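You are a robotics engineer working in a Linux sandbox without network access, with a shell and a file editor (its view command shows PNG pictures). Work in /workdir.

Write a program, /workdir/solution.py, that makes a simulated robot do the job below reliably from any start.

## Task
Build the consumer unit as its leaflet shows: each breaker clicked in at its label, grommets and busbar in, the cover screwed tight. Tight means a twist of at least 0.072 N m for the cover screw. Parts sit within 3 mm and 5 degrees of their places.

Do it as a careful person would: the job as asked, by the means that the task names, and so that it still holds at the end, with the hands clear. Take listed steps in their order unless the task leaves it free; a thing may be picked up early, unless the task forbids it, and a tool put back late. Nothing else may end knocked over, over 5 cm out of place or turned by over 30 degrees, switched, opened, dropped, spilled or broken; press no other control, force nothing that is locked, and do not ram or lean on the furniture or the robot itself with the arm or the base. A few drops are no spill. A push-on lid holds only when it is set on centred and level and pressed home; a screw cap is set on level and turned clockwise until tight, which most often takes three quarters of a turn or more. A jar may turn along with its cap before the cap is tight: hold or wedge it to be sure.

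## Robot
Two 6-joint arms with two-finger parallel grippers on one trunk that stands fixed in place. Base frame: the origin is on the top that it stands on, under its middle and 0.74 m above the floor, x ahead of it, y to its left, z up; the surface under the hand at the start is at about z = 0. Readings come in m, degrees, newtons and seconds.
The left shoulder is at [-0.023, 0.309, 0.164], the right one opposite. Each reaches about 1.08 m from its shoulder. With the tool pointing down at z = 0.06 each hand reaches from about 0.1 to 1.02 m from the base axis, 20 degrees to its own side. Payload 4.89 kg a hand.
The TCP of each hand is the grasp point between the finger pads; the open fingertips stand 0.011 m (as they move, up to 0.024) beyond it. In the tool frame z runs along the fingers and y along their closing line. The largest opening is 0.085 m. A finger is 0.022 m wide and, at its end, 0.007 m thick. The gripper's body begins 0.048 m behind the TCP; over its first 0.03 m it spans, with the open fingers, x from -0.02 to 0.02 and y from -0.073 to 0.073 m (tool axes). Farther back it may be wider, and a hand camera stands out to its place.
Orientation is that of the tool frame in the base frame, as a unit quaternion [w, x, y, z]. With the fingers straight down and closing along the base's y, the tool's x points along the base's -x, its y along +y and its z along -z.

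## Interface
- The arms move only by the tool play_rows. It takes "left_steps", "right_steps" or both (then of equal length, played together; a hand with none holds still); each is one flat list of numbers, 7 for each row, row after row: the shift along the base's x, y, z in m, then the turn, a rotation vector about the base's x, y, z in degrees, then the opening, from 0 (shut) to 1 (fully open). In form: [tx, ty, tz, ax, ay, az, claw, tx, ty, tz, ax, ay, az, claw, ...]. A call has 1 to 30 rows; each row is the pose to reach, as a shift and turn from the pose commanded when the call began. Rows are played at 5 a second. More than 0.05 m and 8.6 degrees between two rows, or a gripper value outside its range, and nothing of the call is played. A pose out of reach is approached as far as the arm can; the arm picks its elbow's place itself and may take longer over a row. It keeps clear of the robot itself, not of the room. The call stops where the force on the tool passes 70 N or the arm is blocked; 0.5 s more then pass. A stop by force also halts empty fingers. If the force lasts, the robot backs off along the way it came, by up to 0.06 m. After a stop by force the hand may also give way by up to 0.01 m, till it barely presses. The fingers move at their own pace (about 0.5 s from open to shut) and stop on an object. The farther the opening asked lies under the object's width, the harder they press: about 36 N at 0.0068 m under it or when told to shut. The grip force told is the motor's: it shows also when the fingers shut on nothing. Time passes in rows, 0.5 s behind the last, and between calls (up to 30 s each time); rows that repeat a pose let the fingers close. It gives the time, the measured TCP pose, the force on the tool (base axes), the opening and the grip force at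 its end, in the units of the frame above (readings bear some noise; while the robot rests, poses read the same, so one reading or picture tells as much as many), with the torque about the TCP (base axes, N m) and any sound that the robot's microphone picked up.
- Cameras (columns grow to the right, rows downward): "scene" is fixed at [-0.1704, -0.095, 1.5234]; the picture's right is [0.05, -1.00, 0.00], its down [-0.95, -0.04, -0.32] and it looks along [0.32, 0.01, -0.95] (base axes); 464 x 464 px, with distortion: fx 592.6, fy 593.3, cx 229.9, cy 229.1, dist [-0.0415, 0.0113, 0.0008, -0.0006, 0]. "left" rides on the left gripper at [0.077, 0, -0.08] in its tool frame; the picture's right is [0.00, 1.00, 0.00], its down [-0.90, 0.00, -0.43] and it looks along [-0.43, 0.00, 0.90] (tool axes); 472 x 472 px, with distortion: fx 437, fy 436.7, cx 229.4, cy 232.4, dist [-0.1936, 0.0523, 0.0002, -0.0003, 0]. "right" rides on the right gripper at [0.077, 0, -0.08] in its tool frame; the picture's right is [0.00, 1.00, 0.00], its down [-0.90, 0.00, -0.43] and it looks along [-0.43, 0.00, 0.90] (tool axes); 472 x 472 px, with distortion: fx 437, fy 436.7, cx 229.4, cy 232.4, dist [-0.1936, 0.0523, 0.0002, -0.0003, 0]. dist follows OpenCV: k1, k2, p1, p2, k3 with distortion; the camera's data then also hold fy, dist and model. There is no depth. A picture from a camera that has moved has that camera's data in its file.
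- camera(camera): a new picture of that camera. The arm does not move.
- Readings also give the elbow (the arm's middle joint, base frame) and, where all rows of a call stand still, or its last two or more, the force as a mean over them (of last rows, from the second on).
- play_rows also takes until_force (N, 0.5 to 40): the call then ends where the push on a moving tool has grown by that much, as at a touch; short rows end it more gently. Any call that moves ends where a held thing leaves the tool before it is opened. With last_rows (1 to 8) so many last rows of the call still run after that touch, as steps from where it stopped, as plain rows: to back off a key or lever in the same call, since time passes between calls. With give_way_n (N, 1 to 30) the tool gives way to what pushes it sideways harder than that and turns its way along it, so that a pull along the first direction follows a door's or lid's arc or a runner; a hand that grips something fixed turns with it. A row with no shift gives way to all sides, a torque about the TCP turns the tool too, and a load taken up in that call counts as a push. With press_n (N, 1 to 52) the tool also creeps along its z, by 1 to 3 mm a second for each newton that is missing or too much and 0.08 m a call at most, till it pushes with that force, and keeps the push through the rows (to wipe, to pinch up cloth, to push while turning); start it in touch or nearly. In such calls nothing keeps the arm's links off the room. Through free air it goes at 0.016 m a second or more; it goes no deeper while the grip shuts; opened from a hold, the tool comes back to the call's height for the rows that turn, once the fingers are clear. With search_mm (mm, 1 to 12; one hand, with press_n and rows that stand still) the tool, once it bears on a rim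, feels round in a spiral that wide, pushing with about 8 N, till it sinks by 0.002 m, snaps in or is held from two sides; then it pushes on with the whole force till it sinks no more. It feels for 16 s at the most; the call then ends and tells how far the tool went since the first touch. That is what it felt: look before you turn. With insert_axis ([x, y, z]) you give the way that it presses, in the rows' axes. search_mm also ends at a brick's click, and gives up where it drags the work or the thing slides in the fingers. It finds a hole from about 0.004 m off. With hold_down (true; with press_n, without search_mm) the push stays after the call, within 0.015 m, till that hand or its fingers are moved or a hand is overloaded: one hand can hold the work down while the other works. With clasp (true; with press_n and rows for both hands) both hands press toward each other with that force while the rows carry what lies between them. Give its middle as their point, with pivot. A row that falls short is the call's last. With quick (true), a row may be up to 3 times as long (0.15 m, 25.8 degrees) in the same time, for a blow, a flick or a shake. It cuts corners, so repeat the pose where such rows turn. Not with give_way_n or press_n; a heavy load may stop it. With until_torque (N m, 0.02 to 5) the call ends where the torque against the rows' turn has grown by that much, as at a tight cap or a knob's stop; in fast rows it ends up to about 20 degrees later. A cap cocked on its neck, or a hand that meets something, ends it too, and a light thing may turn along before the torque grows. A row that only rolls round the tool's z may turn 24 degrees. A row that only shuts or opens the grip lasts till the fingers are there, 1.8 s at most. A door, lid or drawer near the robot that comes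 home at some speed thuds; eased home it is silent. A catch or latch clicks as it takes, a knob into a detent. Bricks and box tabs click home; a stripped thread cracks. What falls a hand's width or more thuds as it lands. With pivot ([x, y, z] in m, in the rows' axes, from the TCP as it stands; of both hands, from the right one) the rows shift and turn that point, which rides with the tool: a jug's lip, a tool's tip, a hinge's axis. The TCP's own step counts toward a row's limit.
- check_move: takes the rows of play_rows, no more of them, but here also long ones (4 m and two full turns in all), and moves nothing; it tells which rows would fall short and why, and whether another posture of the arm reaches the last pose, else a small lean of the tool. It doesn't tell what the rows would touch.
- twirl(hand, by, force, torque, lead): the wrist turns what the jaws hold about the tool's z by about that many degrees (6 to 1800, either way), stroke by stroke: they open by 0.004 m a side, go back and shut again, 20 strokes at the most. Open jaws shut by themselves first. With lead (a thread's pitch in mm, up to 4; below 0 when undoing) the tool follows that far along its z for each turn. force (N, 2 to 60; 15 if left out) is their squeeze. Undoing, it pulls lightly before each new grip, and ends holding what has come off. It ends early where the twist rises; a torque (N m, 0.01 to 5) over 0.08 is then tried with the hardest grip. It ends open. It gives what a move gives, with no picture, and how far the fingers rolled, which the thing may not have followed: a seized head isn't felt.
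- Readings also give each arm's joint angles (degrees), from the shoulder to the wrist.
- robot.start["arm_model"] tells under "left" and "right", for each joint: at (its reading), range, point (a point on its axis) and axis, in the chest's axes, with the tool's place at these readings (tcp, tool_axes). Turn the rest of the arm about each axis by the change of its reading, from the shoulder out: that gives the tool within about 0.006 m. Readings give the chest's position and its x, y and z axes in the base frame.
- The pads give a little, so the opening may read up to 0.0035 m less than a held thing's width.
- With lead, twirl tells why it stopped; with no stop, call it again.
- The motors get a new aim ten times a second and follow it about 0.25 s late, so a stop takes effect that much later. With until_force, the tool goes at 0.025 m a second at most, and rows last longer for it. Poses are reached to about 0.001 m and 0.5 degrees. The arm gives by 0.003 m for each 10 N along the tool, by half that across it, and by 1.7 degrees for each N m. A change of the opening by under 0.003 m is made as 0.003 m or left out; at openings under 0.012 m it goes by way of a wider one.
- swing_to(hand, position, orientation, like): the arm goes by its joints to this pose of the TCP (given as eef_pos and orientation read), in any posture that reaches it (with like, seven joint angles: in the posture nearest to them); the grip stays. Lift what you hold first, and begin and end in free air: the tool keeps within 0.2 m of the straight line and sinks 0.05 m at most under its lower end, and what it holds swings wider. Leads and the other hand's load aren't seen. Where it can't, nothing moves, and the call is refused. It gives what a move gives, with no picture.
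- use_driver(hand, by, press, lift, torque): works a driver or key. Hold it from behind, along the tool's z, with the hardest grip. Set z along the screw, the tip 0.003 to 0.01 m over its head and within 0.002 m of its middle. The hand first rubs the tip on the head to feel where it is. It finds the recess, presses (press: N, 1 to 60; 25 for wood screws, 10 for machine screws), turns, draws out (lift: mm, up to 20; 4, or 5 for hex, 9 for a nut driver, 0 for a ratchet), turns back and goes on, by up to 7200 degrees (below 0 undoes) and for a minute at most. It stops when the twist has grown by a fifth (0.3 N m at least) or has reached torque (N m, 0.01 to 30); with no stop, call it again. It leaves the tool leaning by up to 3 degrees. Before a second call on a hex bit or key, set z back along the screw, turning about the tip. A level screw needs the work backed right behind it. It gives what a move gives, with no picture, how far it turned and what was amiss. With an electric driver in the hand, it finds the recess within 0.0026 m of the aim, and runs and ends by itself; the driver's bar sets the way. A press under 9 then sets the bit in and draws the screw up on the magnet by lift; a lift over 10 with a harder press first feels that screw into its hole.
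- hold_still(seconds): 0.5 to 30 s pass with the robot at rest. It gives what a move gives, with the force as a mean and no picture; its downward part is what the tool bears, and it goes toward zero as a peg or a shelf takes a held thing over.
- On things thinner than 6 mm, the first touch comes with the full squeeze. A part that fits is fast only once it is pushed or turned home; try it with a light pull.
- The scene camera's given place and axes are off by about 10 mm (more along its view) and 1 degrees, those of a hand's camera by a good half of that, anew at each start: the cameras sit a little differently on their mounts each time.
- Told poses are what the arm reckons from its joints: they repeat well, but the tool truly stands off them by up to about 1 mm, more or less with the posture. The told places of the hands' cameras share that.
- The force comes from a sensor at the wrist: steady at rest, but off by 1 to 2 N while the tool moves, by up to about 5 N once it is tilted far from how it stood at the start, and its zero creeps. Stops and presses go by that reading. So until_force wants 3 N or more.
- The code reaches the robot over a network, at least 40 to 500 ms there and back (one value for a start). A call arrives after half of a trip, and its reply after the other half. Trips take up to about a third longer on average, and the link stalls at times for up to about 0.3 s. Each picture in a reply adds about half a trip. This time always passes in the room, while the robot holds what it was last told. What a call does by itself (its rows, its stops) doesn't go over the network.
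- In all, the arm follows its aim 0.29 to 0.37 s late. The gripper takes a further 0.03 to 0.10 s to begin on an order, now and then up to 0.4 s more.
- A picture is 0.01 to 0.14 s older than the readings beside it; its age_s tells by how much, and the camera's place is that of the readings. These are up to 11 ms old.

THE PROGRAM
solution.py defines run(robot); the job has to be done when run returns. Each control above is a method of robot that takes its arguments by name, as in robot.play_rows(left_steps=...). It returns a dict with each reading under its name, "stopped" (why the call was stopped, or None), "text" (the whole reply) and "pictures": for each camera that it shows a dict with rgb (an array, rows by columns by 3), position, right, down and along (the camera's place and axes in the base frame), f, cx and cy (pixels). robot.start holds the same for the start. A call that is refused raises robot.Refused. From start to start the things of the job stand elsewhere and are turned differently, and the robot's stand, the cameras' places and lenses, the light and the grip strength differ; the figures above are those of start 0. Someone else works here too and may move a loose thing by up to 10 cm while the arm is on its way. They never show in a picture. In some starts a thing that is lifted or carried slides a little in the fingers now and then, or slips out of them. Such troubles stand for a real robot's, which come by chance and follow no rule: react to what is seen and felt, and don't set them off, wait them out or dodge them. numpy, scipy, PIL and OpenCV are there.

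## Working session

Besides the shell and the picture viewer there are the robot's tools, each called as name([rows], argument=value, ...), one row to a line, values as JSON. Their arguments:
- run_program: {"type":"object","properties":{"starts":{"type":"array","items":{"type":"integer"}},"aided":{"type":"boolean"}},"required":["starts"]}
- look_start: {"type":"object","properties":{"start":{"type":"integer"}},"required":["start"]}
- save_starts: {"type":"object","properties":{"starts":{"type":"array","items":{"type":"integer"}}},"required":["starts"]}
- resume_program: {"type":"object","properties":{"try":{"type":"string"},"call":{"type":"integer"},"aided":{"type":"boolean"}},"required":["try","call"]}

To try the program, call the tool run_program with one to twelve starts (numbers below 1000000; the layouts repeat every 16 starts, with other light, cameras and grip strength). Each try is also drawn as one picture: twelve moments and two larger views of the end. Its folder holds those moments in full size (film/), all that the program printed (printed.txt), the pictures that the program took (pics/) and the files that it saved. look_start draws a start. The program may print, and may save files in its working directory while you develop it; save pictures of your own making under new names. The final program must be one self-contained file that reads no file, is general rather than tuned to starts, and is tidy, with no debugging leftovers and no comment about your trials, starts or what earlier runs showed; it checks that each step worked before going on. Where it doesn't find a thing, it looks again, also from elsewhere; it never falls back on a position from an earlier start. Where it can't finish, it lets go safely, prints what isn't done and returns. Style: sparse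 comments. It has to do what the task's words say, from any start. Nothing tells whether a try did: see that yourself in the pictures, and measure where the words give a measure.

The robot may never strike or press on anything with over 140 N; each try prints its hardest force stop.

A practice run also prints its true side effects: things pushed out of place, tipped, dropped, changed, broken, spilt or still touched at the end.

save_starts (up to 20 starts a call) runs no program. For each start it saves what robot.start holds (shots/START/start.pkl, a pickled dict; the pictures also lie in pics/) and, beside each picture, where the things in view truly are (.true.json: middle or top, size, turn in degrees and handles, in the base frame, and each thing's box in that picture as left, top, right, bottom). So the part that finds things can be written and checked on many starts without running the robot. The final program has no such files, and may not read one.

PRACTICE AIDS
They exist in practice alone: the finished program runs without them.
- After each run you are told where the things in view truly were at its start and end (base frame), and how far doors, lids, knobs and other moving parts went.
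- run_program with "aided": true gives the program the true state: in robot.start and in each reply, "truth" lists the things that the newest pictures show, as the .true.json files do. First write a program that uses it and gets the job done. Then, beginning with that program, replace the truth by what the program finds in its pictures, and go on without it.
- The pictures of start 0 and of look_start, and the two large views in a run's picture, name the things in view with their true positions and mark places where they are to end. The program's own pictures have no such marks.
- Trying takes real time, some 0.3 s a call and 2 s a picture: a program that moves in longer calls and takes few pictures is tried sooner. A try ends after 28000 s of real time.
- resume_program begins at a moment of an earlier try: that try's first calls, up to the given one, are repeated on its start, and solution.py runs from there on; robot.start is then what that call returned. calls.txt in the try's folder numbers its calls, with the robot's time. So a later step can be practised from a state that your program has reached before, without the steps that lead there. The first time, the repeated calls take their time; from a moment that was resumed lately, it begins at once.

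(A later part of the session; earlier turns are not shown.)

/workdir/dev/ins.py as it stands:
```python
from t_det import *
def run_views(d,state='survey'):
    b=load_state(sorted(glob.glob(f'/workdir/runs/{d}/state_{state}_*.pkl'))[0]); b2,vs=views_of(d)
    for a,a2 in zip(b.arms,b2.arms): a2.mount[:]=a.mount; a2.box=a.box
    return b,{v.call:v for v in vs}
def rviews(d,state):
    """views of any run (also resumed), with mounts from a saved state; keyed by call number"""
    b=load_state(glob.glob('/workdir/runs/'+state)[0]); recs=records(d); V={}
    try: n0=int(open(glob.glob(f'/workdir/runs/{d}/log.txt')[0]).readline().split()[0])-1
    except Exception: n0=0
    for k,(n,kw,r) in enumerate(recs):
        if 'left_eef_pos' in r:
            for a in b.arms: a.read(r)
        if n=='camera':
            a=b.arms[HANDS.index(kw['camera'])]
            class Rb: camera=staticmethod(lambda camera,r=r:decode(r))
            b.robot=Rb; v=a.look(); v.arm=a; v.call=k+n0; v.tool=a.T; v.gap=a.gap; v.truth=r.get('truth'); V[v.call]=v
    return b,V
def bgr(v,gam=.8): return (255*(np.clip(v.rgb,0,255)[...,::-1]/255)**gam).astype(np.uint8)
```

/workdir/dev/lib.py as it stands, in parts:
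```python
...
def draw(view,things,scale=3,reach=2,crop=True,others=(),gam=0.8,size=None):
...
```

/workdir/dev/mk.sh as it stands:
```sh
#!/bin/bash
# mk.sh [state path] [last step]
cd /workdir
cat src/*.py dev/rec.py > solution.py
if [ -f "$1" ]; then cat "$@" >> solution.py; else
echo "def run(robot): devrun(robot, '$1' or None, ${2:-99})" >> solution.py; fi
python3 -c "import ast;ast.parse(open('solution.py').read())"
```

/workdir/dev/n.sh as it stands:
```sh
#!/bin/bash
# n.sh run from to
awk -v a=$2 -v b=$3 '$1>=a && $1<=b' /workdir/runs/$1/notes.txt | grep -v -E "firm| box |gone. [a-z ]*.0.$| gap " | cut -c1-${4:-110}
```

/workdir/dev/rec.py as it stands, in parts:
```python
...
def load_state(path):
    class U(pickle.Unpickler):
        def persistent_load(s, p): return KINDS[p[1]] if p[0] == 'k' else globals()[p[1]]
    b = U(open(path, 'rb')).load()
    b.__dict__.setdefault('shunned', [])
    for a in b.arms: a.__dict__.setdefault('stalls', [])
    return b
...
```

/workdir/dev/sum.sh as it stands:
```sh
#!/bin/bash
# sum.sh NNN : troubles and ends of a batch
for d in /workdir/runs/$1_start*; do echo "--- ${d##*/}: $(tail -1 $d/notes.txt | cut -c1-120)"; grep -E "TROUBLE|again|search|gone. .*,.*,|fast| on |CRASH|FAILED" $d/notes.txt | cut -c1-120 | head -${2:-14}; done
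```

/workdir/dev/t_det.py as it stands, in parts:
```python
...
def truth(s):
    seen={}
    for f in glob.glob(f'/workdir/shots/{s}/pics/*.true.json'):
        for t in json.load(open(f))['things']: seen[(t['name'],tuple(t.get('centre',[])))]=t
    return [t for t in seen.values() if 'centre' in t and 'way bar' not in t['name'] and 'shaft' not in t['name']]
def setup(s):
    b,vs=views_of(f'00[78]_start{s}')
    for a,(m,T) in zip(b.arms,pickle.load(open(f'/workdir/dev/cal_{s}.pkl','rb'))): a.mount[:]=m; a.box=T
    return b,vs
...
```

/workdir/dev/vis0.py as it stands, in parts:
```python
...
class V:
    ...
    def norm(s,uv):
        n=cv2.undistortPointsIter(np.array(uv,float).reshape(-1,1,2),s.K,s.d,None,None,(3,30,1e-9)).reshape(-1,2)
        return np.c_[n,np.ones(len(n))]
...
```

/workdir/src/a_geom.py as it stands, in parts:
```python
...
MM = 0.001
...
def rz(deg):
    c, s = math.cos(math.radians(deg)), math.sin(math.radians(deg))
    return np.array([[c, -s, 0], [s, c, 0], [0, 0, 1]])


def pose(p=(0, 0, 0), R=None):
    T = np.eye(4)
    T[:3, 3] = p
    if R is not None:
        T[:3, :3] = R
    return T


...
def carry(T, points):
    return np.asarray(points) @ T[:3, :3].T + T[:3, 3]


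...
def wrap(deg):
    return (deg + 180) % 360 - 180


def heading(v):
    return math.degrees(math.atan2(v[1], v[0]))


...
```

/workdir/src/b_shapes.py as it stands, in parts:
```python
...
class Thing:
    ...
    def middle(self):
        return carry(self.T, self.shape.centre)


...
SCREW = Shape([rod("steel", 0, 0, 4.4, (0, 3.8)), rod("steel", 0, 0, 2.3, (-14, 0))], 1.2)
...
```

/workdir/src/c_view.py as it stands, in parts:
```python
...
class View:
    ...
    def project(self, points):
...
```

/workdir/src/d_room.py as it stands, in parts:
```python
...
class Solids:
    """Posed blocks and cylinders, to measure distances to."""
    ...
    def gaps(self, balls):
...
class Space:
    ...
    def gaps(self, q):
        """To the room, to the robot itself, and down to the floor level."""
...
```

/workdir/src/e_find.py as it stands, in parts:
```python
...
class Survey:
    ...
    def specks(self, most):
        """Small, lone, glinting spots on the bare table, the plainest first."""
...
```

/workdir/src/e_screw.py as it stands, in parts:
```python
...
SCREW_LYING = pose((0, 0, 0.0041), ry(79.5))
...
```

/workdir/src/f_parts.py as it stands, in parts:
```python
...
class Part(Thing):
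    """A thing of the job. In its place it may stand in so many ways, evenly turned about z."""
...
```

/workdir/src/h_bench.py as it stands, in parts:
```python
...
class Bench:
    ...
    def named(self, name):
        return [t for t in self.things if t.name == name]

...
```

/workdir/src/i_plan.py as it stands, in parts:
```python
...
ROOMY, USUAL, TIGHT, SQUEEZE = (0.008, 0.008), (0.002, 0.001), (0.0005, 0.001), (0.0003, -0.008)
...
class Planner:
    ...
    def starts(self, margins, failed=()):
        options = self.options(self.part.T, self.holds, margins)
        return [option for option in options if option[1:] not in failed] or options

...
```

```bash
cd /workdir/dev; export OMP_NUM_THREADS=1 OPENBLAS_NUM_THREADS=1; cat > t_hard2.py <<'EOF'
from ins import *
rest=pose(-carry(SCREW_LYING,SCREW.centre)*[1,1,0])@SCREW_LYING
for L in map(int,sys.argv[1:]):
  b=load_state(f'/workdir/dev/state_inv{L}_0.pkl')
  b.things=[t for t in b.things if not (isinstance(t,Part) and t.kind.grips and t.name!='driver')]
  for P in b.specks[:2]:
    r=min(np.linalg.norm((P-a.chain.base)[:2]) for a in b.arms); near=min((Solids([t]).gaps(np.array([[*P,0]]))[0],t.name) for t in b.things)
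    o=[]
    if r<.19 or near[0]<.06:
      for yaw in range(0,180,30):
        s=Part('screw',24); s.T=pose(P*[1,1,0],rz(yaw))@rest; b.things.append(s)
        pl=Planner(b,s); st=pl.starts(USUAL); tag=''
        if not st: st=pl.starts(SQUEEZE); tag='S'
        def desc(c,arm,g):
            T=s.T@g.T; ask=wrap(2*(heading(T[:3,1])-yaw-90))/2
            return f'{arm.name[0]} a{ask:.0f} l{math.degrees(math.acos(-T[2,2])):.0f}'
        o.append(f'{tag}{len(st)}:'+(desc(*st[0]) if st else '')); b.things.remove(s)
    print(L,P[:2].round(3),'r',round(r,3),near[1],round(near[0],3),' | '.join(o),flush=True)
EOF
(python3 t_hard2.py 0 1 2 3 4 5 6 7 > o1 &  python3 t_hard2.py 8 9 10 11 12 13 14 15 > o2; wait); cat o1 o2
```

```text
0 [0.174 0.471] r 0.125 foreign 0.061 S2:l a-45 l50 | S4:r a-45 l30 | S4:r a-75 l30 | S4:l a45 l50 | S6:l a15 l60 | S8:l a-15 l60
0 [0.128 0.235] r 0.197 rack 0.066 
1 [0.254 0.263] r 0.25 rack 0.028 298:r a0 l0 | 298:l a0 l0 | 270:l a0 l15 | 277:l a0 l50 | 280:r a0 l0 | 253:r a0 l15
1 [0.118 0.227] r 0.202 rack 0.079 
2 [0.156 0.183] r 0.256 rack 0.037 335:l a0 l0 | 329:l a0 l0 | 321:l a0 l30 | 299:r a0 l0 | 310:r a0 l0 | 312:r a0 l0
2 [0.152 0.347] r 0.118 holder 0.048 66:r a0 l40 | 42:l a-30 l50 | 38:l a30 l60 | 38:l a0 l60 | 54:l a0 l50 | 66:l a0 l40
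3 [0.08  0.198] r 0.223 rack 0.113 
3 [0.124 0.32 ] r 0.119 rack 0.072 58:r a0 l50 | 40:l a-45 l50 | 43:l a30 l50 | 46:l a0 l50 | 57:l a0 l40 | 57:l a0 l50
4 [0.128 0.214] r 0.218 rack 0.067 
4 [0.192 0.356] r 0.147 holder 0.01 S2:r a0 l15 | 1:r a-45 l15 | 7:r a-60 l15 | 10:r a60 l15 | 13:r a15 l15 | 30:r a0 l15
5 [0.158 0.319] r 0.141 holder 0.042 115:r a0 l0 | 86:r a-15 l30 | 86:l a15 l40 | 105:l a0 l40 | 121:l a0 l30 | 117:l a0 l30
5 [0.126 0.267] r 0.167 rack 0.07 162:r a0 l0 | 135:r a-15 l30 | 135:l a0 l30 | 156:l a0 l30 | 164:l a0 l30 | 160:l a0 l40
6 [0.164 0.395] r 0.107 holder 0.048 42:l a0 l40 | 29:l a-15 l40 | 20:l a-45 l50 | 20:l a45 l50 | 18:l a30 l50 | 25:l a0 l50
6 [0.086 0.273] r 0.15 rack 0.11 94:r a0 l40 | 85:l a0 l50 | 92:l a0 l30 | 104:l a0 l30 | 114:l a0 l30 | 105:l a0 l50
7 [0.078 0.267] r 0.154 rack 0.117 101:r a0 l40 | 88:l a0 l50 | 100:l a0 l30 | 106:l a0 l30 | 121:l a0 l30 | 116:l a0 l50
7 [0.198 0.389] r 0.141 holder 0.024 62:r a-15 l15 | 71:l a-0 l40 | 43:l a30 l50 | 49:r a15 l40 | 72:l a0 l40 | 100:l a0 l30
8 [0.134 0.289] r 0.15 rack 0.059 130:l a0 l50 | 108:l a0 l60 | 107:l a0 l40 | 121:l a0 l30 | 135:l a0 l30 | 121:l a0 l40
8 [0.172 0.239] r 0.213 rack 0.021 68:l a0 l15 | 66:r a-0 l15 | 65:r a-15 l15 | 73:l a30 l15 | 148:r a0 l0 | 164:r a0 l0
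9 [0.262 0.363] r 0.21 holder 0.033 224:r a0 l0 | 213:r a0 l0 | 206:l a0 l30 | 213:r a0 l0 | 229:l a0 l60 | 209:r a0 l0
9 [ 0.266 -0.391] r 0.208 block 0.249 
10 [0.074 0.322] r 0.099 holder 0.128 5:l a-60 l60 | 5:l a60 l50 | 5:l a30 l60 | 2:l a15 l60 | 2:l a-15 l60 | 3:l a-45 l60
10 [0.16  0.334] r 0.132 holder 0.042 95:r a0 l30 | 74:l a-15 l50 | 70:l a15 l60 | 82:l a0 l50 | 100:l a0 l30 | 97:l a0 l30
11 [0.248 0.405] r 0.189 holder 0.044 165:r a0 l0 | 137:r a0 l0 | 133:r a0 l30 | 151:r a0 l0 | 173:l a0 l30 | 177:l a0 l30
11 [0.242 0.285] r 0.227 holder 0.012 93:r a0 l0 | 71:r a0 l0 | 36:r a-30 l15 | 28:r a45 l15 | 13:r a45 l15 | 16:r a0 l15
12 [0.18  0.402] r 0.121 holder 0.042 70:l a0 l30 | 48:l a-15 l30 | 35:l a-45 l40 | 36:l a45 l50 | 38:l a15 l50 | 48:l a0 l40
12 [0.122 0.216] r 0.213 rack 0.073 
13 [0.254 0.447] r 0.196 foreign 0.021 9:l a-75 l60 | 7:l a60 l60 | 2:l a45 l60 | S0: | S2:l a-15 l60 | 7:l a-45 l60
13 [0.094 0.245] r 0.179 rack 0.099 213:r a0 l0 | 195:r a0 l0 | 184:r a0 l0 | 183:l a0 l30 | 190:l a0 l30 | 206:r a0 l0
14 [0.09  0.115] r 0.307 holder 0.11 
14 [0.054 0.085] r 0.335 rack 0.144 
15 [0.066 0.2  ] r 0.22 rack 0.127 
15 [0.162 0.244] r 0.204 rack 0.03 211:l a0 l15 | 206:r a-0 l15 | 217:r a0 l15 | 235:r a0 l0 | 246:r a0 l0 | 249:r a0 l0
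```

```bash
cd /workdir/dev; export OMP_NUM_THREADS=1 OPENBLAS_NUM_THREADS=1; cat > /tmp/t.py <<'EOF'
import sys; sys.path.insert(0,'/workdir/dev')
from ins import *
ims=[]
for L in range(16):
    b=load_state(f'/workdir/dev/state_inv{L}_0.pkl')
    print(L,[(t.middle[:2].round(2).tolist(),(t.shape.half[0,:2]/MM).round().tolist()) for t in b.named('foreign')], sorted({t['name'] for t in truth(L)}-{'hob breaker','fan breaker','cable grommet','comb busbar','main switch','oven breaker','socket breaker','lighting breaker','blanking piece','earth leakage breaker','cover screw','consumer unit cover','consumer unit leaflet','electric cross screwdriver'}))
for L in (0,13):
    b,vs=setup(L); b0=load_state(f'/workdir/dev/state_inv{L}_0.pkl')
    f=max(b0.named('foreign'),key=lambda t:t.middle[1])
    vs=sorted(vs,key=lambda v:np.linalg.norm(v.project(f.middle[None])[0]-236))[:2]
    ims.append(np.hstack([draw(v,[(f.shape,f.T)],1.5,crop=False) for v in vs]))
cv2.imwrite('/workdir/v/a.png',np.vstack(ims))
EOF
python3 /tmp/t.py
```

```text
0 [([0.63, -0.56], [41.0, 41.0]), ([0.32, 0.54], [69.0, 89.0])] []
1 [([0.33, 0.54], [69.0, 92.0])] []
2 [([0.63, -0.56], [37.0, 41.0]), ([0.33, 0.54], [69.0, 92.0])] []
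3 [([0.64, -0.51], [37.0, 35.0]), ([0.32, 0.59], [69.0, 95.0])] []
4 [([0.62, -0.55], [46.0, 30.0]), ([0.33, 0.54], [69.0, 92.0])] ['tool block']
5 [([0.63, -0.55], [46.0, 41.0]), ([0.33, 0.54], [69.0, 92.0])] []
6 [([0.62, -0.56], [43.0, 50.0]), ([0.33, 0.54], [69.0, 92.0])] []
7 [([0.62, -0.57], [23.0, 23.0]), ([0.33, 0.54], [69.0, 93.0])] []
8 [([0.63, -0.51], [40.0, 44.0]), ([0.33, 0.59], [69.0, 92.0])] []
9 [([0.63, -0.5], [52.0, 41.0]), ([0.33, 0.59], [69.0, 92.0])] []
10 [([0.62, -0.57], [22.0, 20.0]), ([0.33, 0.54], [69.0, 92.0])] []
11 [([0.61, -0.55], [49.0, 24.0]), ([0.33, 0.54], [69.0, 92.0])] []
12 [([0.63, -0.55], [44.0, 41.0]), ([0.33, 0.54], [69.0, 92.0])] []
13 [([0.61, -0.55], [46.0, 27.0]), ([0.33, 0.54], [69.0, 93.0])] []
14 [([0.33, 0.34], [69.0, 92.0])] []
15 [([0.62, -0.55], [51.0, 29.0]), ([0.32, 0.54], [69.0, 89.0])] []
```

View /workdir/v/a.png

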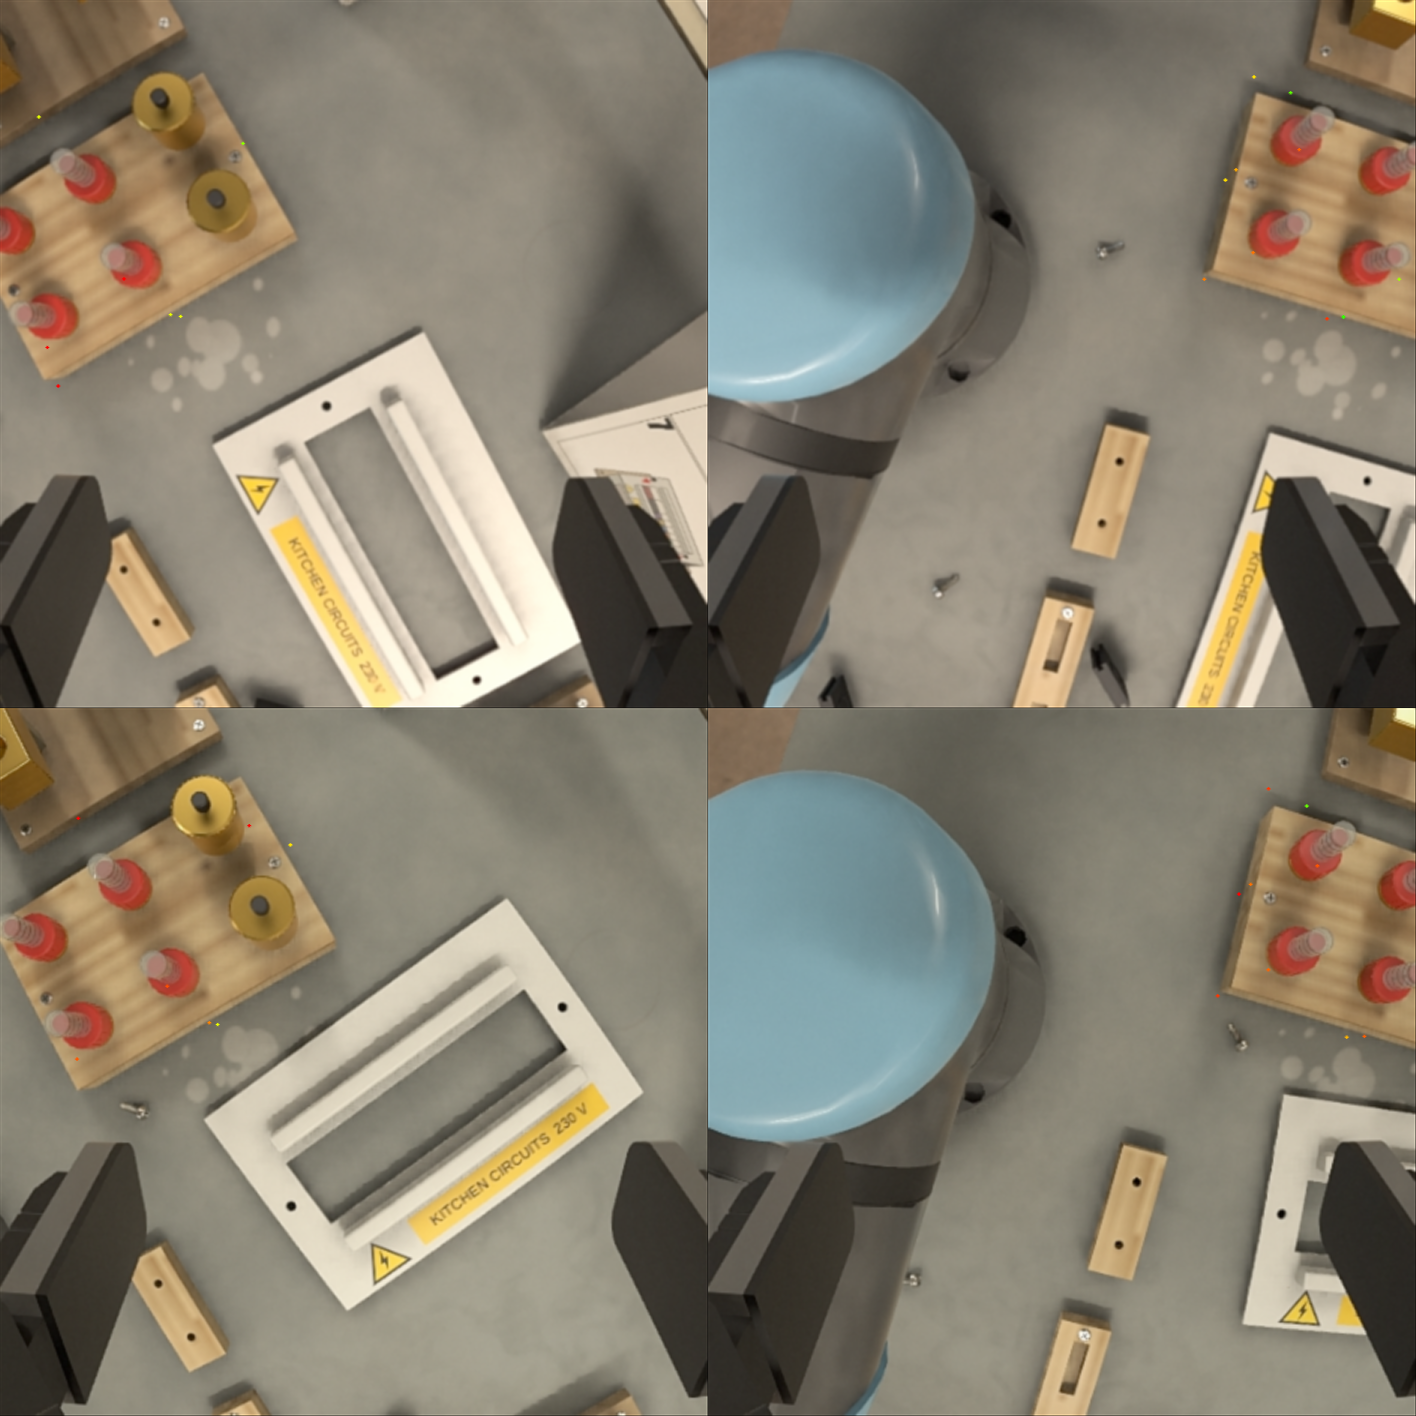

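```bash
cd /workdir; dev/mk.sh
```

```text
(no output)
```

run_program(starts=[11,13,14,15,2,3,5,6], aided=true)

```text
start 11: the program ran to its end; ended at 1186 s after 480 calls; force stops 0; side effects: none; picture: runs/028_start11/film.png
truly, at the start (base frame, m): comb busbar middle [0.094, -0.014, 0.014], turned -74.0 degrees; cable grommet middle [0.147, 0.209, 0.015], turned -80.0 degrees; consumer unit cover middle [0.362, 0.267, 0.013], turned -96.0 degrees; main switch middle [0.482, -0.426, 0.018], turned 27.0 degrees; earth leakage breaker middle [0.142, -0.157, 0.018], turned 19.0 degrees; oven breaker middle [0.306, -0.311, 0.041], turned -82.0 degrees; hob breaker middle [0.361, -0.208, 0.041], turned -70.0 degrees; socket breaker middle [0.328, -0.422, 0.041], turned -95.0 degrees; fan breaker middle [0.186, -0.273, 0.041], turned -108.0 degrees; lighting breaker middle [0.392, -0.271, 0.041], turned -89.0 degrees; blanking piece middle [0.186, -0.333, 0.036], turned -109.0 degrees; cover screw middle [0.245, 0.405, 0.003], turned 84.0 degrees; consumer unit leaflet middle [0.61, 0.075, 0.133], turned -93.0 degrees; electric cross screwdriver middle [0.491, -0.283, 0.159], turned -101.0 degrees; way bar (green end pushed in: it drives in; red: o middle [0.487, -0.282, 0.108], slid to 0.005 (shut -0.005, open 0.005); electric cross screwdriver shaft middle [0.492, -0.283, 0.055], turned to 0.0 degrees (shut 0.0, open 360.0)
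truly, at the end (base frame, m): cable grommet middle [0.429, 0.046, 0.067], turned 90.0 degrees; cable grommet middle [0.429, -0.015, 0.067], turned 90.0 degrees; cable grommet middle [0.429, -0.075, 0.067], turned -89.0 degrees; consumer unit cover middle [0.355, -0.015, 0.09], turned -90.0 degrees; main switch middle [0.355, 0.057, 0.058], turned -90.0 degrees; earth leakage breaker middle [0.355, 0.021, 0.058], turned -90.0 degrees; oven breaker middle [0.355, -0.006, 0.058], turned -90.0 degrees; hob breaker middle [0.355, -0.024, 0.058], turned -90.0 degrees; socket breaker middle [0.355, -0.042, 0.058], turned -90.0 degrees; fan breaker middle [0.355, -0.06, 0.058], turned -90.0 degrees; lighting breaker middle [0.355, -0.078, 0.058], turned -90.0 degrees; blanking piece middle [0.355, -0.096, 0.053], turned 90.0 degrees; cover screw middle [0.355, -0.119, 0.081], turned 139.0 degrees; cover screw middle [0.355, 0.089, 0.081], turned -39.0 degrees
truly, parts that move: way bar (green end pushed in: it drives in; red: o slides from -5 (shut) to 5 (open) mm: 5 at the start, 5 to 5 on the way, 5 at the end; electric cross screwdriver shaft turns from 0 (shut) to 360 (open) degrees: 0 at the start, 0 to 0 on the way, 0 at the end

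start 13: the program ran to its end; ended at 1069 s after 461 calls; force stops 2, the hardest at 98 N; side effects: none; picture: runs/028_start13/film.png
truly, at the start (base frame, m): comb busbar middle [0.21, -0.021, 0.021], turned -90.0 degrees; cable grommet middle [0.292, 0.17, 0.015], turned 26.0 degrees; cable grommet middle [0.21, 0.1, 0.023], turned -90.0 degrees; consumer unit cover middle [0.415, 0.359, 0.013], turned 7.0 degrees; main switch middle [0.283, -0.449, 0.018], turned -133.0 degrees; earth leakage breaker middle [0.151, -0.184, 0.018], turned -108.0 degrees; oven breaker middle [0.228, -0.316, 0.041], turned -82.0 degrees; hob breaker middle [0.257, -0.184, 0.041], turned -102.0 degrees; socket breaker middle [0.353, -0.312, 0.041], turned -103.0 degrees; fan breaker middle [0.258, -0.228, 0.041], turned -89.0 degrees; lighting breaker middle [0.359, -0.204, 0.041], turned -96.0 degrees; blanking piece middle [0.124, -0.291, 0.036], turned -121.0 degrees; cover screw middle [0.254, 0.447, 0.004], turned 133.0 degrees; electric cross screwdriver middle [0.49, -0.275, 0.159], turned -123.0 degrees; consumer unit leaflet middle [0.614, 0.015, 0.133], turned -90.0 degrees; way bar (green end pushed in: it drives in; red: o middle [0.486, -0.273, 0.108], slid to 0.005 (shut -0.005, open 0.005)
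truly, at the end (base frame, m): cable grommet middle [0.429, 0.045, 0.067], turned -90.0 degrees; cable grommet middle [0.429, -0.015, 0.067], turned 90.0 degrees; cable grommet middle [0.429, -0.075, 0.067], turned -90.0 degrees; consumer unit cover middle [0.355, -0.015, 0.09], turned -90.0 degrees; main switch middle [0.355, 0.057, 0.058], turned -90.0 degrees; earth leakage breaker middle [0.355, 0.021, 0.058], turned -90.0 degrees; oven breaker middle [0.355, -0.006, 0.058], turned -90.0 degrees; hob breaker middle [0.355, -0.024, 0.058], turned -90.0 degrees; socket breaker middle [0.355, -0.042, 0.058], turned -90.0 degrees; fan breaker middle [0.355, -0.06, 0.058], turned -90.0 degrees; lighting breaker middle [0.355, -0.078, 0.058], turned -90.0 degrees; blanking piece middle [0.355, -0.096, 0.053], turned 90.0 degrees; cover screw middle [0.355, 0.089, 0.081], turned -38.0 degrees
truly, parts that move: way bar (green end pushed in: it drives in; red: o slides from -5 (shut) to 5 (open) mm: 5 at the start, 5 to 5 on the way, 5 at the end; electric cross screwdriver shaft turns from 0 (shut) to 360 (open) degrees: 0 at the start, 0 to 0 on the way, 0 at the end

start 14: the program ran to its end; ended at 1055 s after 471 calls; force stops 0; side effects: none; picture: runs/028_start14/film.png
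truly, at the start (base frame, m): comb busbar middle [0.125, -0.204, 0.014], turned 132.0 degrees; cable grommet middle [0.118, -0.012, 0.015], turned -158.0 degrees; cable grommet middle [0.176, -0.111, 0.015], turned -113.0 degrees; cable grommet middle [0.06, -0.169, 0.015], turned -105.0 degrees; consumer unit cover middle [0.378, 0.077, 0.013], turned 113.0 degrees; main switch middle [0.414, -0.521, 0.041], turned -89.0 degrees; earth leakage breaker middle [0.216, -0.383, 0.018], turned 176.0 degrees; oven breaker middle [0.203, -0.524, 0.041], turned -82.0 degrees; hob breaker middle [0.438, -0.411, 0.041], turned -84.0 degrees; socket breaker middle [0.388, -0.582, 0.041], turned -112.0 degrees; lighting breaker middle [0.362, -0.46, 0.041], turned -96.0 degrees; blanking piece middle [0.246, -0.582, 0.036], turned -92.0 degrees; consumer unit leaflet middle [0.612, -0.16, 0.133], turned -89.0 degrees
truly, at the end (base frame, m): consumer unit cover middle [0.355, -0.214, 0.09], turned -90.0 degrees; main switch middle [0.355, -0.143, 0.058], turned -90.0 degrees; cover screw middle [0.355, -0.111, 0.081], turned -18.0 degrees
truly, parts that move: way bar (green end pushed in: it drives in; red: o slides from -5 (shut) to 5 (open) mm: 5 at the start, 5 to 5 on the way, 5 at the end; electric cross screwdriver shaft turns from 0 (shut) to 360 (open) degrees: 0 at the start, -4644.6 to 0 on the way, -4644.6 at the end

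start 15: the program ran to its end; ended at 1009 s after 429 calls; force stops 0; side effects: none; picture: runs/028_start15/film.png
truly, at the start (base frame, m): comb busbar middle [0.187, -0.122, 0.014], turned -179.0 degrees; cable grommet middle [0.077, 0.11, 0.015], turned 39.0 degrees; cable grommet middle [0.131, 0.148, 0.015], turned 77.0 degrees; cable grommet middle [0.111, 0.058, 0.015], turned -94.0 degrees; consumer unit cover middle [0.355, 0.27, 0.013], turned -90.0 degrees; main switch middle [0.359, -0.322, 0.041], turned -94.0 degrees; earth leakage breaker middle [0.031, -0.141, 0.018], turned -66.0 degrees; oven breaker middle [0.143, -0.272, 0.041], turned -69.0 degrees; hob breaker middle [0.495, -0.175, 0.041], turned -89.0 degrees; socket breaker middle [0.255, -0.414, 0.041], turned -81.0 degrees; fan breaker middle [0.269, -0.196, 0.041], turned -106.0 degrees; lighting breaker middle [0.381, -0.22, 0.041], turned -94.0 degrees; blanking piece middle [0.213, -0.36, 0.036], turned -81.0 degrees; consumer unit leaflet middle [0.564, 0.064, 0.133], turned -91.0 degrees; electric cross screwdriver middle [0.517, -0.307, 0.159], turned -112.0 degrees; way bar (green end pushed in: it drives in; red: o middle [0.513, -0.305, 0.108], slid to 0.005 (shut -0.005, open 0.005)
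truly, at the end (base frame, m): cable grommet middle [0.429, 0.045, 0.067], turned 91.0 degrees; cable grommet middle [0.429, -0.015, 0.067], turned 90.0 degrees; cable grommet middle [0.429, -0.075, 0.067], turned -90.0 degrees; consumer unit cover middle [0.355, -0.015, 0.09], turned -90.0 degrees; main switch middle [0.355, 0.057, 0.058], turned -90.0 degrees; earth leakage breaker middle [0.355, 0.021, 0.058], turned -90.0 degrees; oven breaker middle [0.355, -0.006, 0.058], turned -90.0 degrees; hob breaker middle [0.355, -0.024, 0.058], turned -90.0 degrees; socket breaker middle [0.355, -0.042, 0.058], turned -90.0 degrees; fan breaker middle [0.355, -0.06, 0.058], turned -90.0 degrees; lighting breaker middle [0.355, -0.078, 0.058], turned -90.0 degrees; blanking piece middle [0.355, -0.096, 0.053], turned 90.0 degrees; cover screw middle [0.355, 0.089, 0.081], turned -38.0 degrees; cover screw middle [0.355, -0.119, 0.081], turned 145.0 degrees
truly, parts that move: way bar (green end pushed in: it drives in; red: o slides from -5 (shut) to 5 (open) mm: 5 at the start, 5 to 5 on the way, 5 at the end; electric cross screwdriver shaft turns from 0 (shut) to 360 (open) degrees: 0 at the start, 0 to 0 on the way, 0 at the end

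start 2: the program ran to its end; ended at 1079 s after 516 calls; force stops 0; side effects: none; picture: runs/028_start2/film.png
truly, at the start (base frame, m): comb busbar middle [0.132, 0.036, 0.014], turned 50.0 degrees; cable grommet middle [0.149, 0.242, 0.015], turned -23.0 degrees; cable grommet middle [0.21, 0.16, 0.023], turned -90.0 degrees; cable grommet middle [0.21, 0.1, 0.023], turned -90.0 degrees; consumer unit cover middle [0.361, 0.274, 0.013], turned -97.0 degrees; main switch middle [0.02, -0.166, 0.018], turned 127.0 degrees; earth leakage breaker middle [0.189, -0.136, 0.018], turned 76.0 degrees; oven breaker middle [0.223, -0.306, 0.041], turned -87.0 degrees; hob breaker middle [0.383, -0.212, 0.041], turned -89.0 degrees; socket breaker middle [0.376, -0.358, 0.041], turned -86.0 degrees; fan breaker middle [0.261, -0.24, 0.041], turned -82.0 degrees; lighting breaker middle [0.381, -0.29, 0.041], turned -66.0 degrees; blanking piece middle [0.146, -0.256, 0.036], turned -80.0 degrees; electric cross screwdriver middle [0.504, -0.285, 0.159], turned -108.0 degrees; consumer unit leaflet middle [0.579, 0.022, 0.133], turned -90.0 degrees; way bar (green end pushed in: it drives in; red: o middle [0.5, -0.283, 0.108], slid to 0.005 (shut -0.005, open 0.005)
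truly, at the end (base frame, m): consumer unit cover middle [0.355, -0.015, 0.09], turned -90.0 degrees; main switch middle [0.355, 0.058, 0.058], turned -90.0 degrees; earth leakage breaker middle [0.355, 0.021, 0.058], turned -90.0 degrees; oven breaker middle [0.355, -0.006, 0.058], turned -90.0 degrees; hob breaker middle [0.355, -0.024, 0.058], turned -90.0 degrees; socket breaker middle [0.355, -0.042, 0.058], turned -90.0 degrees; fan breaker middle [0.355, -0.06, 0.058], turned -90.0 degrees; lighting breaker middle [0.355, -0.078, 0.058], turned -90.0 degrees; blanking piece middle [0.355, -0.096, 0.053], turned 90.0 degrees
truly, parts that move: way bar (green end pushed in: it drives in; red: o slides from -5 (shut) to 5 (open) mm: 5 at the start, 5 to 5 on the way, 5 at the end; electric cross screwdriver shaft turns from 0 (shut) to 360 (open) degrees: 0 at the start, -4714.4 to 0 on the way, -4714.4 at the end

start 3: the program ran to its end; ended at 1358 s after 550 calls; force stops 0; side effects: none; picture: runs/028_start3/film.png
truly, at the start (base frame, m): comb busbar middle [0.106, 0.051, 0.014], turned 134.0 degrees; cable grommet middle [0.262, 0.238, 0.015], turned 82.0 degrees; cable grommet middle [0.102, 0.137, 0.015], turned -57.0 degrees; cable grommet middle [0.246, 0.083, 0.015], turned 167.0 degrees; consumer unit cover middle [0.362, 0.369, 0.013], turned -89.0 degrees; main switch middle [0.228, -0.435, 0.018], turned -102.0 degrees; earth leakage breaker middle [0.135, -0.06, 0.018], turned 73.0 degrees; oven breaker middle [0.2, -0.149, 0.041], turned -107.0 degrees; hob breaker middle [0.369, -0.144, 0.041], turned -95.0 degrees; socket breaker middle [0.413, -0.27, 0.041], turned -114.0 degrees; fan breaker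 middle [0.229, -0.235, 0.041], turned -69.0 degrees; lighting breaker middle [0.332, -0.192, 0.041], turned -98.0 degrees; blanking piece middle [0.348, -0.353, 0.036], turned -69.0 degrees; electric cross screwdriver middle [0.532, -0.26, 0.159], turned -65.0 degrees; way bar (green end pushed in: it drives in; red: o middle [0.528, -0.262, 0.108], slid to 0.005 (shut -0.005, open 0.005); consumer unit leaflet middle [0.593, 0.1, 0.133], turned -95.0 degrees
truly, at the end (base frame, m): cable grommet middle [0.429, 0.096, 0.067], turned 90.0 degrees; cable grommet middle [0.428, 0.036, 0.067], turned -90.0 degrees; cable grommet middle [0.429, -0.025, 0.067], turned 90.0 degrees; consumer unit cover middle [0.355, 0.035, 0.09], turned -90.0 degrees; main switch middle [0.355, 0.107, 0.058], turned -90.0 degrees; earth leakage breaker middle [0.355, 0.071, 0.058], turned -90.0 degrees; oven breaker middle [0.355, 0.044, 0.058], turned -90.0 degrees; hob breaker middle [0.355, 0.026, 0.058], turned -90.0 degrees; socket breaker middle [0.355, 0.008, 0.058], turned -90.0 degrees; fan breaker middle [0.355, -0.01, 0.058], turned -90.0 degrees; lighting breaker middle [0.355, -0.028, 0.058], turned -90.0 degrees; blanking piece middle [0.355, -0.046, 0.053], turned 90.0 degrees; cover screw middle [0.355, 0.139, 0.081], turned -36.0 degrees; cover screw middle [0.355, -0.069, 0.081], turned 152.0 degrees
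truly, parts that move: way bar (green end pushed in: it drives in; red: o slides from -5 (shut) to 5 (open) mm: 5 at the start, 5 to 5 on the way, 5 at the end; electric cross screwdriver shaft turns from 0 (shut) to 360 (open) degrees: 0 at the start, 0 to 0 on the way, 0 at the end

start 5: the program ran to its end; ended at 1043 s after 476 calls; force stops 0; side effects: none; picture: runs/028_start5/film.png
truly, at the start (base frame, m): comb busbar middle [0.128, -0.077, 0.014], turned 109.0 degrees; cable grommet middle [0.129, 0.079, 0.015], turned 105.0 degrees; cable grommet middle [0.261, 0.14, 0.015], turned 22.0 degrees; cable grommet middle [0.178, 0.1, 0.015], turned -120.0 degrees; consumer unit cover middle [0.346, 0.303, 0.013], turned 106.0 degrees; main switch middle [0.446, -0.407, 0.018], turned 55.0 degrees; earth leakage breaker middle [0.159, -0.204, 0.018], turned -20.0 degrees; oven breaker middle [0.321, -0.326, 0.041], turned -88.0 degrees; hob breaker middle [0.285, -0.198, 0.041], turned -77.0 degrees; socket breaker middle [0.286, -0.407, 0.041], turned -103.0 degrees; fan breaker middle [0.256, -0.252, 0.041], turned -80.0 degrees; lighting breaker middle [0.415, -0.193, 0.041], turned -108.0 degrees; blanking piece middle [0.19, -0.322, 0.036], turned -114.0 degrees; consumer unit leaflet middle [0.57, 0.082, 0.133], turned -88.0 degrees; electric cross screwdriver middle [0.522, -0.266, 0.159], turned -94.0 degrees; way bar (green end pushed in: it drives in; red: o middle [0.518, -0.266, 0.108], slid to 0.005 (shut -0.005, open 0.005)
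truly, at the end (base frame, m): cable grommet middle [0.429, 0.045, 0.067], turned 90.0 degrees; cable grommet middle [0.429, -0.075, 0.067], turned 90.0 degrees; cable grommet middle [0.429, -0.015, 0.067], turned -90.0 degrees; consumer unit cover middle [0.355, -0.015, 0.09], turned -90.0 degrees; main switch middle [0.355, 0.057, 0.058], turned -90.0 degrees; earth leakage breaker middle [0.355, 0.021, 0.058], turned -90.0 degrees; oven breaker middle [0.355, -0.006, 0.058], turned -90.0 degrees; hob breaker middle [0.355, -0.024, 0.058], turned -90.0 degrees; socket breaker middle [0.355, -0.042, 0.058], turned -90.0 degrees; fan breaker middle [0.355, -0.06, 0.058], turned -90.0 degrees; lighting breaker middle [0.355, -0.078, 0.058], turned -90.0 degrees; blanking piece middle [0.355, -0.096, 0.053], turned 90.0 degrees; cover screw middle [0.355, 0.089, 0.081], turned -33.0 degrees
truly, parts that move: way bar (green end pushed in: it drives in; red: o slides from -5 (shut) to 5 (open) mm: 5 at the start, 5 to 5 on the way, 5 at the end; electric cross screwdriver shaft turns from 0 (shut) to 360 (open) degrees: 0 at the start, 0 to 0 on the way, 0 at the end

start 6: the program ran to its end; ended at 1293 s after 503 calls; force stops 0; side effects: none; picture: runs/028_start6/film.png
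truly, at the start (base frame, m): comb busbar middle [0.12, -0.012, 0.014], turned 89.0 degrees; cable grommet middle [0.327, 0.149, 0.015], turned 155.0 degrees; cable grommet middle [0.174, 0.061, 0.015], turned -52.0 degrees; consumer unit cover middle [0.36, 0.301, 0.013], turned 86.0 degrees; main switch middle [0.508, -0.409, 0.018], turned -46.0 degrees; earth leakage breaker middle [0.117, -0.177, 0.018], turned 95.0 degrees; oven breaker middle [0.377, -0.308, 0.041], turned -97.0 degrees; hob breaker middle [0.366, -0.209, 0.041], turned -107.0 degrees; socket breaker middle [0.379, -0.36, 0.041], turned -96.0 degrees; fan breaker middle [0.175, -0.275, 0.041], turned -84.0 degrees; lighting breaker middle [0.259, -0.211, 0.041], turned -85.0 degrees; blanking piece middle [0.255, -0.369, 0.036], turned -103.0 degrees; cover screw middle [0.164, 0.397, 0.003], turned 156.0 degrees; electric cross screwdriver middle [0.531, -0.278, 0.159], turned -89.0 degrees; way bar (green end pushed in: it drives in; red: o middle [0.526, -0.278, 0.108], slid to 0.005 (shut -0.005, open 0.005); electric cross screwdriver shaft middle [0.532, -0.278, 0.055], turned to 0.0 degrees (shut 0.0, open 360.0)
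truly, at the end (base frame, m): consumer unit cover middle [0.355, -0.015, 0.09], turned -90.0 degrees; main switch middle [0.355, 0.057, 0.058], turned -90.0 degrees; earth leakage breaker middle [0.355, 0.021, 0.058], turned -90.0 degrees; oven breaker middle [0.355, -0.006, 0.058], turned -90.0 degrees; hob breaker middle [0.355, -0.024, 0.058], turned -90.0 degrees; cover screw middle [0.355, -0.119, 0.081], turned 141.0 degrees
truly, parts that move: way bar (green end pushed in: it drives in; red: o slides from -5 (shut) to 5 (open) mm: 5 at the start, 5 to 5 on the way, 5 at the end; electric cross screwdriver shaft turns from 0 (shut) to 360 (open) degrees: 0 at the start, 0 to 0 on the way, 0 at the end
```

```bash
cd /workdir; dev/sum.sh 028
```

```text
--- 028_start11: 478 == DONE 1178 754 71 366
81 search [-0.32, -0.79, 0.11] [0.0, 1.2, 1.0]
320 TROUBLE something is in the way of the cover
327 search 3 [] [0.44, 0.32, 0.02] [-0.0, 0.0, 1.0]
340 search [-0.04, 1.6, 0.5] [-4.4, -4.5, 1.4]
--- 028_start13: 459 == DONE 1060 692 70 371
161 TROUBLE stopped in row 5 (left hand): the force on the tool passed its limit at 98 N (the readings
--- 028_start14: 469 == DONE 1048 681 75 376
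115 search [0.06, -0.51, 0.04] [-1.1, 0.2, 1.3]
--- 028_start15: 427 == DONE 1002 643 72 381
--- 028_start2: 514 == DONE 1072 716 83 377
100 search [0.11, -0.49, 0.17] [0.1, 0.2, 0.8]
168 search [0.6, 0.5, 4.6] [-0.4, -0.7, -1.4]
321 search [0.4, 5.4, 0.6] [-0.3, 0.8, -0.9]
336 TROUBLE the screw has moved
351 search 3 [] [0.15, 0.34, 0.0] [-0.98, 0.0, 0.18]
454 search 14 [] [0.11, 0.21, 0.0] [-0.98, 0.0, 0.18]
--- 028_start3: 548 == DONE 1351 843 88 379
99 search [-0.06, -0.37, -0.65] [0.3, 0.0, 1.0]
136 TROUBLE the main switch has moved
143 search 3 [] [0.17, -0.34, 0.02] [-1.0, -0.0, -0.01]
163 TROUBLE the main switch has moved
170 search 3 [] [0.12, -0.26, 0.02] [1.0, -0.0, -0.0]
226 TROUBLE the earth leakage breaker has moved
233 search 3 [] [0.07, -0.13, 0.02] [1.0, 0.0, -0.01]
379 search [-1.3, 0.2, 5.4] [0.0, -0.7, 0.6]
--- 028_start5: 474 == DONE 1037 676 73 380
--- 028_start6: 501 == DONE 1286 801 79 367
```

```bash
cd /workdir; dev/n.sh 028_start13 135 190; sed -n '/^15[6-9] /p;/^16[0-6] /p' runs/028_start13/log.txt | cut -c1-520; echo; dev/n.sh 028_start2 328 470
```

```text
138 in hand 0.66 [-0.11, 0.45, -0.18] [-0.07, -0.24, 0.15]
141 touch [-0.21, -0.13, 1.47] [0.2, -0.1, 0.6]
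143 press [-0.11, 0.17, 0.07] [-0.9, 2.9, 2.6] snap
146 seated 0.6 272.0 [0.07, 0.01, -0.34] 0.16
146 == 5 earth leakage breaker 339 316
146 plan earth leakage breaker left False 0.77 0.87
150 locate earth leakage breaker 0.76 [-1.29, 0.79, -0.32] 0.18 
153 locate earth leakage breaker 0.64 [-0.04, 0.11, -0.49] 0.21 
153 down [0.61, -0.07, -0.09] 0.29
157 in hand 0.62 [-0.18, -0.32, 0.48] [-0.2, -0.22, 0.1]
159 set [0.4, -0.06, 0.66]
161 TROUBLE stopped in row 5 (left hand): the force on the tool passed its limit at 98 N (the readings
162 plan earth leakage breaker right True 0.24 1.0
165 locate earth leakage breaker 0.67 [0.61, -0.52, -0.34] 0.42 
168 locate earth leakage breaker 0.66 [-0.04, -0.29, -0.05] 0.19 
168 down [0.09, 0.61, 0.07] 0.0861
172 in hand 0.66 [-0.12, 0.42, 0.13] [-0.0, -0.25, -0.18]
175 touch [0.21, 0.12, 1.44] [0.1, -0.2, -1.1]
177 press [0.01, 0.22, 0.14] [0.2, 0.0, 1.2] snap
180 seated 0.58 206.8 [-0.07, -0.07, -0.52] 0.62
180 == 6 oven breaker 422 356
180 plan oven breaker left True 0.61 1.0
184 locate oven breaker 0.74 [-1.18, 0.56, 0.04] 0.27 
187 locate oven breaker 0.67 [-0.03, 0.3, 0.17] 0.0532 
187 down [-0.0, -0.38, -0.1] 0.25
156 369.3 play_rows left 23 {} [0.1367, -0.1537, 0.1814] [-0.2, -4.4, 1.9] 0.0447 
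157 369.3 camera left 0 {'camera': 'left'}    taken
158 374.5 play_rows left 21 {'until_force': 5} [0.1375, -0.1543, 0.0814] [-0.2, -4.8, 1.0] 0.0447 
159 378.0 play_rows left 21 {'until_force': 3} [0.138, -0.1546, 0.0703] [-0.8, -4.9, 3.2] 0.0447 stopped in row 14 (left hand): the force on the tool changed by as much as was asked; the commanded pose now lies on the row's line, as far along as the tool got
160 379.6 play_rows left 3 {} [0.138, -0.1546, 0.0703] [-0.5, -4.8, 3.6] 0.0625 
161 381.1 play_rows left 7 {} [0.1562, -0.1395, 0.0939] [-3.4, -6.1, 4.6] 0.0625 stops so far: 1, the hardest at 98 N | stopped in row 5 (left hand): the force on the tool passed its limit at 98 N (the readings are from after the stop); the commanded pose is now the measured one
162 382.7 play_rows left 9 {} [0.156, -0.1355, 0.0997] [-2.7, -5.5, 3.6] 0.0625 stops so far: 2, the hardest at 98 N | stopped in row 5 (left hand): the force on the tool passed its limit at 85 N (the readings are from after the stop); the commanded pose is now the measured one
163 389.0 play_rows left 25 {} [-0.1058, 0.249, 0.5842] [0.7, 0.3, -0.3] 0.0625 stops so far: 2, the hardest at 98 N
164 392.9 play_rows right 15 {} [0.12, -0.1628, 0.1526] [0.2, -0.2, 0.6] 0.062 stops so far: 2, the hardest at 98 N
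165 392.9 camera right 0 {'camera': 'right'}    taken
166 394.5 play_rows right 3 {} [0.1214, -0.1648, 0.1317] [0.1, -0.3, 0.8] 0.062 stops so far: 2, the hardest at 98 N

330 speck [0.16, 0.18, 0.0] 0.81
330 plan screw right True 1.07 1.0
333    free 0.78
333 locate screw 0.77 [0.0, 0.0, 0.0] 0.0 
336    free 0.24
336 locate screw 0.16 [3.2, 2.2, 0.0] 0.0 
336 TROUBLE the screw has moved
341 speck [0.16, 0.18, 0.0] 0.15
351 speck [0.15, 0.34, 0.0] 0.84
351 search 3 [] [0.15, 0.34, 0.0] [-0.98, 0.0, 0.18]
351 plan screw left False 3.12 0.64
354    free 0.88
354 locate screw 0.88 [0.0, 0.0, 0.0] 0.0 
357    free 0.8
357 locate screw 0.79 [-1.6, 0.6, 0.0] 0.0 
363 down [-0.08, -0.22, -1.0] 0.42
369 set [0.21, 0.47, 1.5]
375 speck [0.32, 0.22, 0.0] 0.78
375 plan screw left True 0.99 1.0
377    free 0.89
377 locate screw 0.89 [0.0, 0.0, 0.0] 0.0 
380    free 0.85
380 locate screw 0.85 [0.2, -0.2, 0.0] 0.0 
383 down [0.69, 0.14, -0.96] 0.26
392 level -0.0022 toward [0.01, -0.98]
396 probe [0.0, 0.0] [-0.07, -0.25, -0.2]
399 probe [0.2, 1.4] [0.83, 1.35, -0.1]
405 probe [-1.4, 0.8] [-1.47, 0.55, -0.2]
411 probe [1.6, -0.6] [0.9, 0.1, -9.1]
413 == 15 screw 2 846 584
417 speck [0.16, -0.13, 0.0] 0.14
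421 speck [0.21, -0.11, 0.0] 0.14
454 speck [0.11, 0.21, 0.0] 0.83
454 search 14 [] [0.11, 0.21, 0.0] [-0.98, 0.0, 0.18]
454 plan screw right True 1.07 1.0
456    free 0.8
456 locate screw 0.8 [0.0, 0.0, 0.0] 0.0 
459    free 0.71
459 locate screw 0.71 [-0.6, 0.2, 0.0] 0.0 
465 down [-0.09, -0.11, -2.26] 0.26
```

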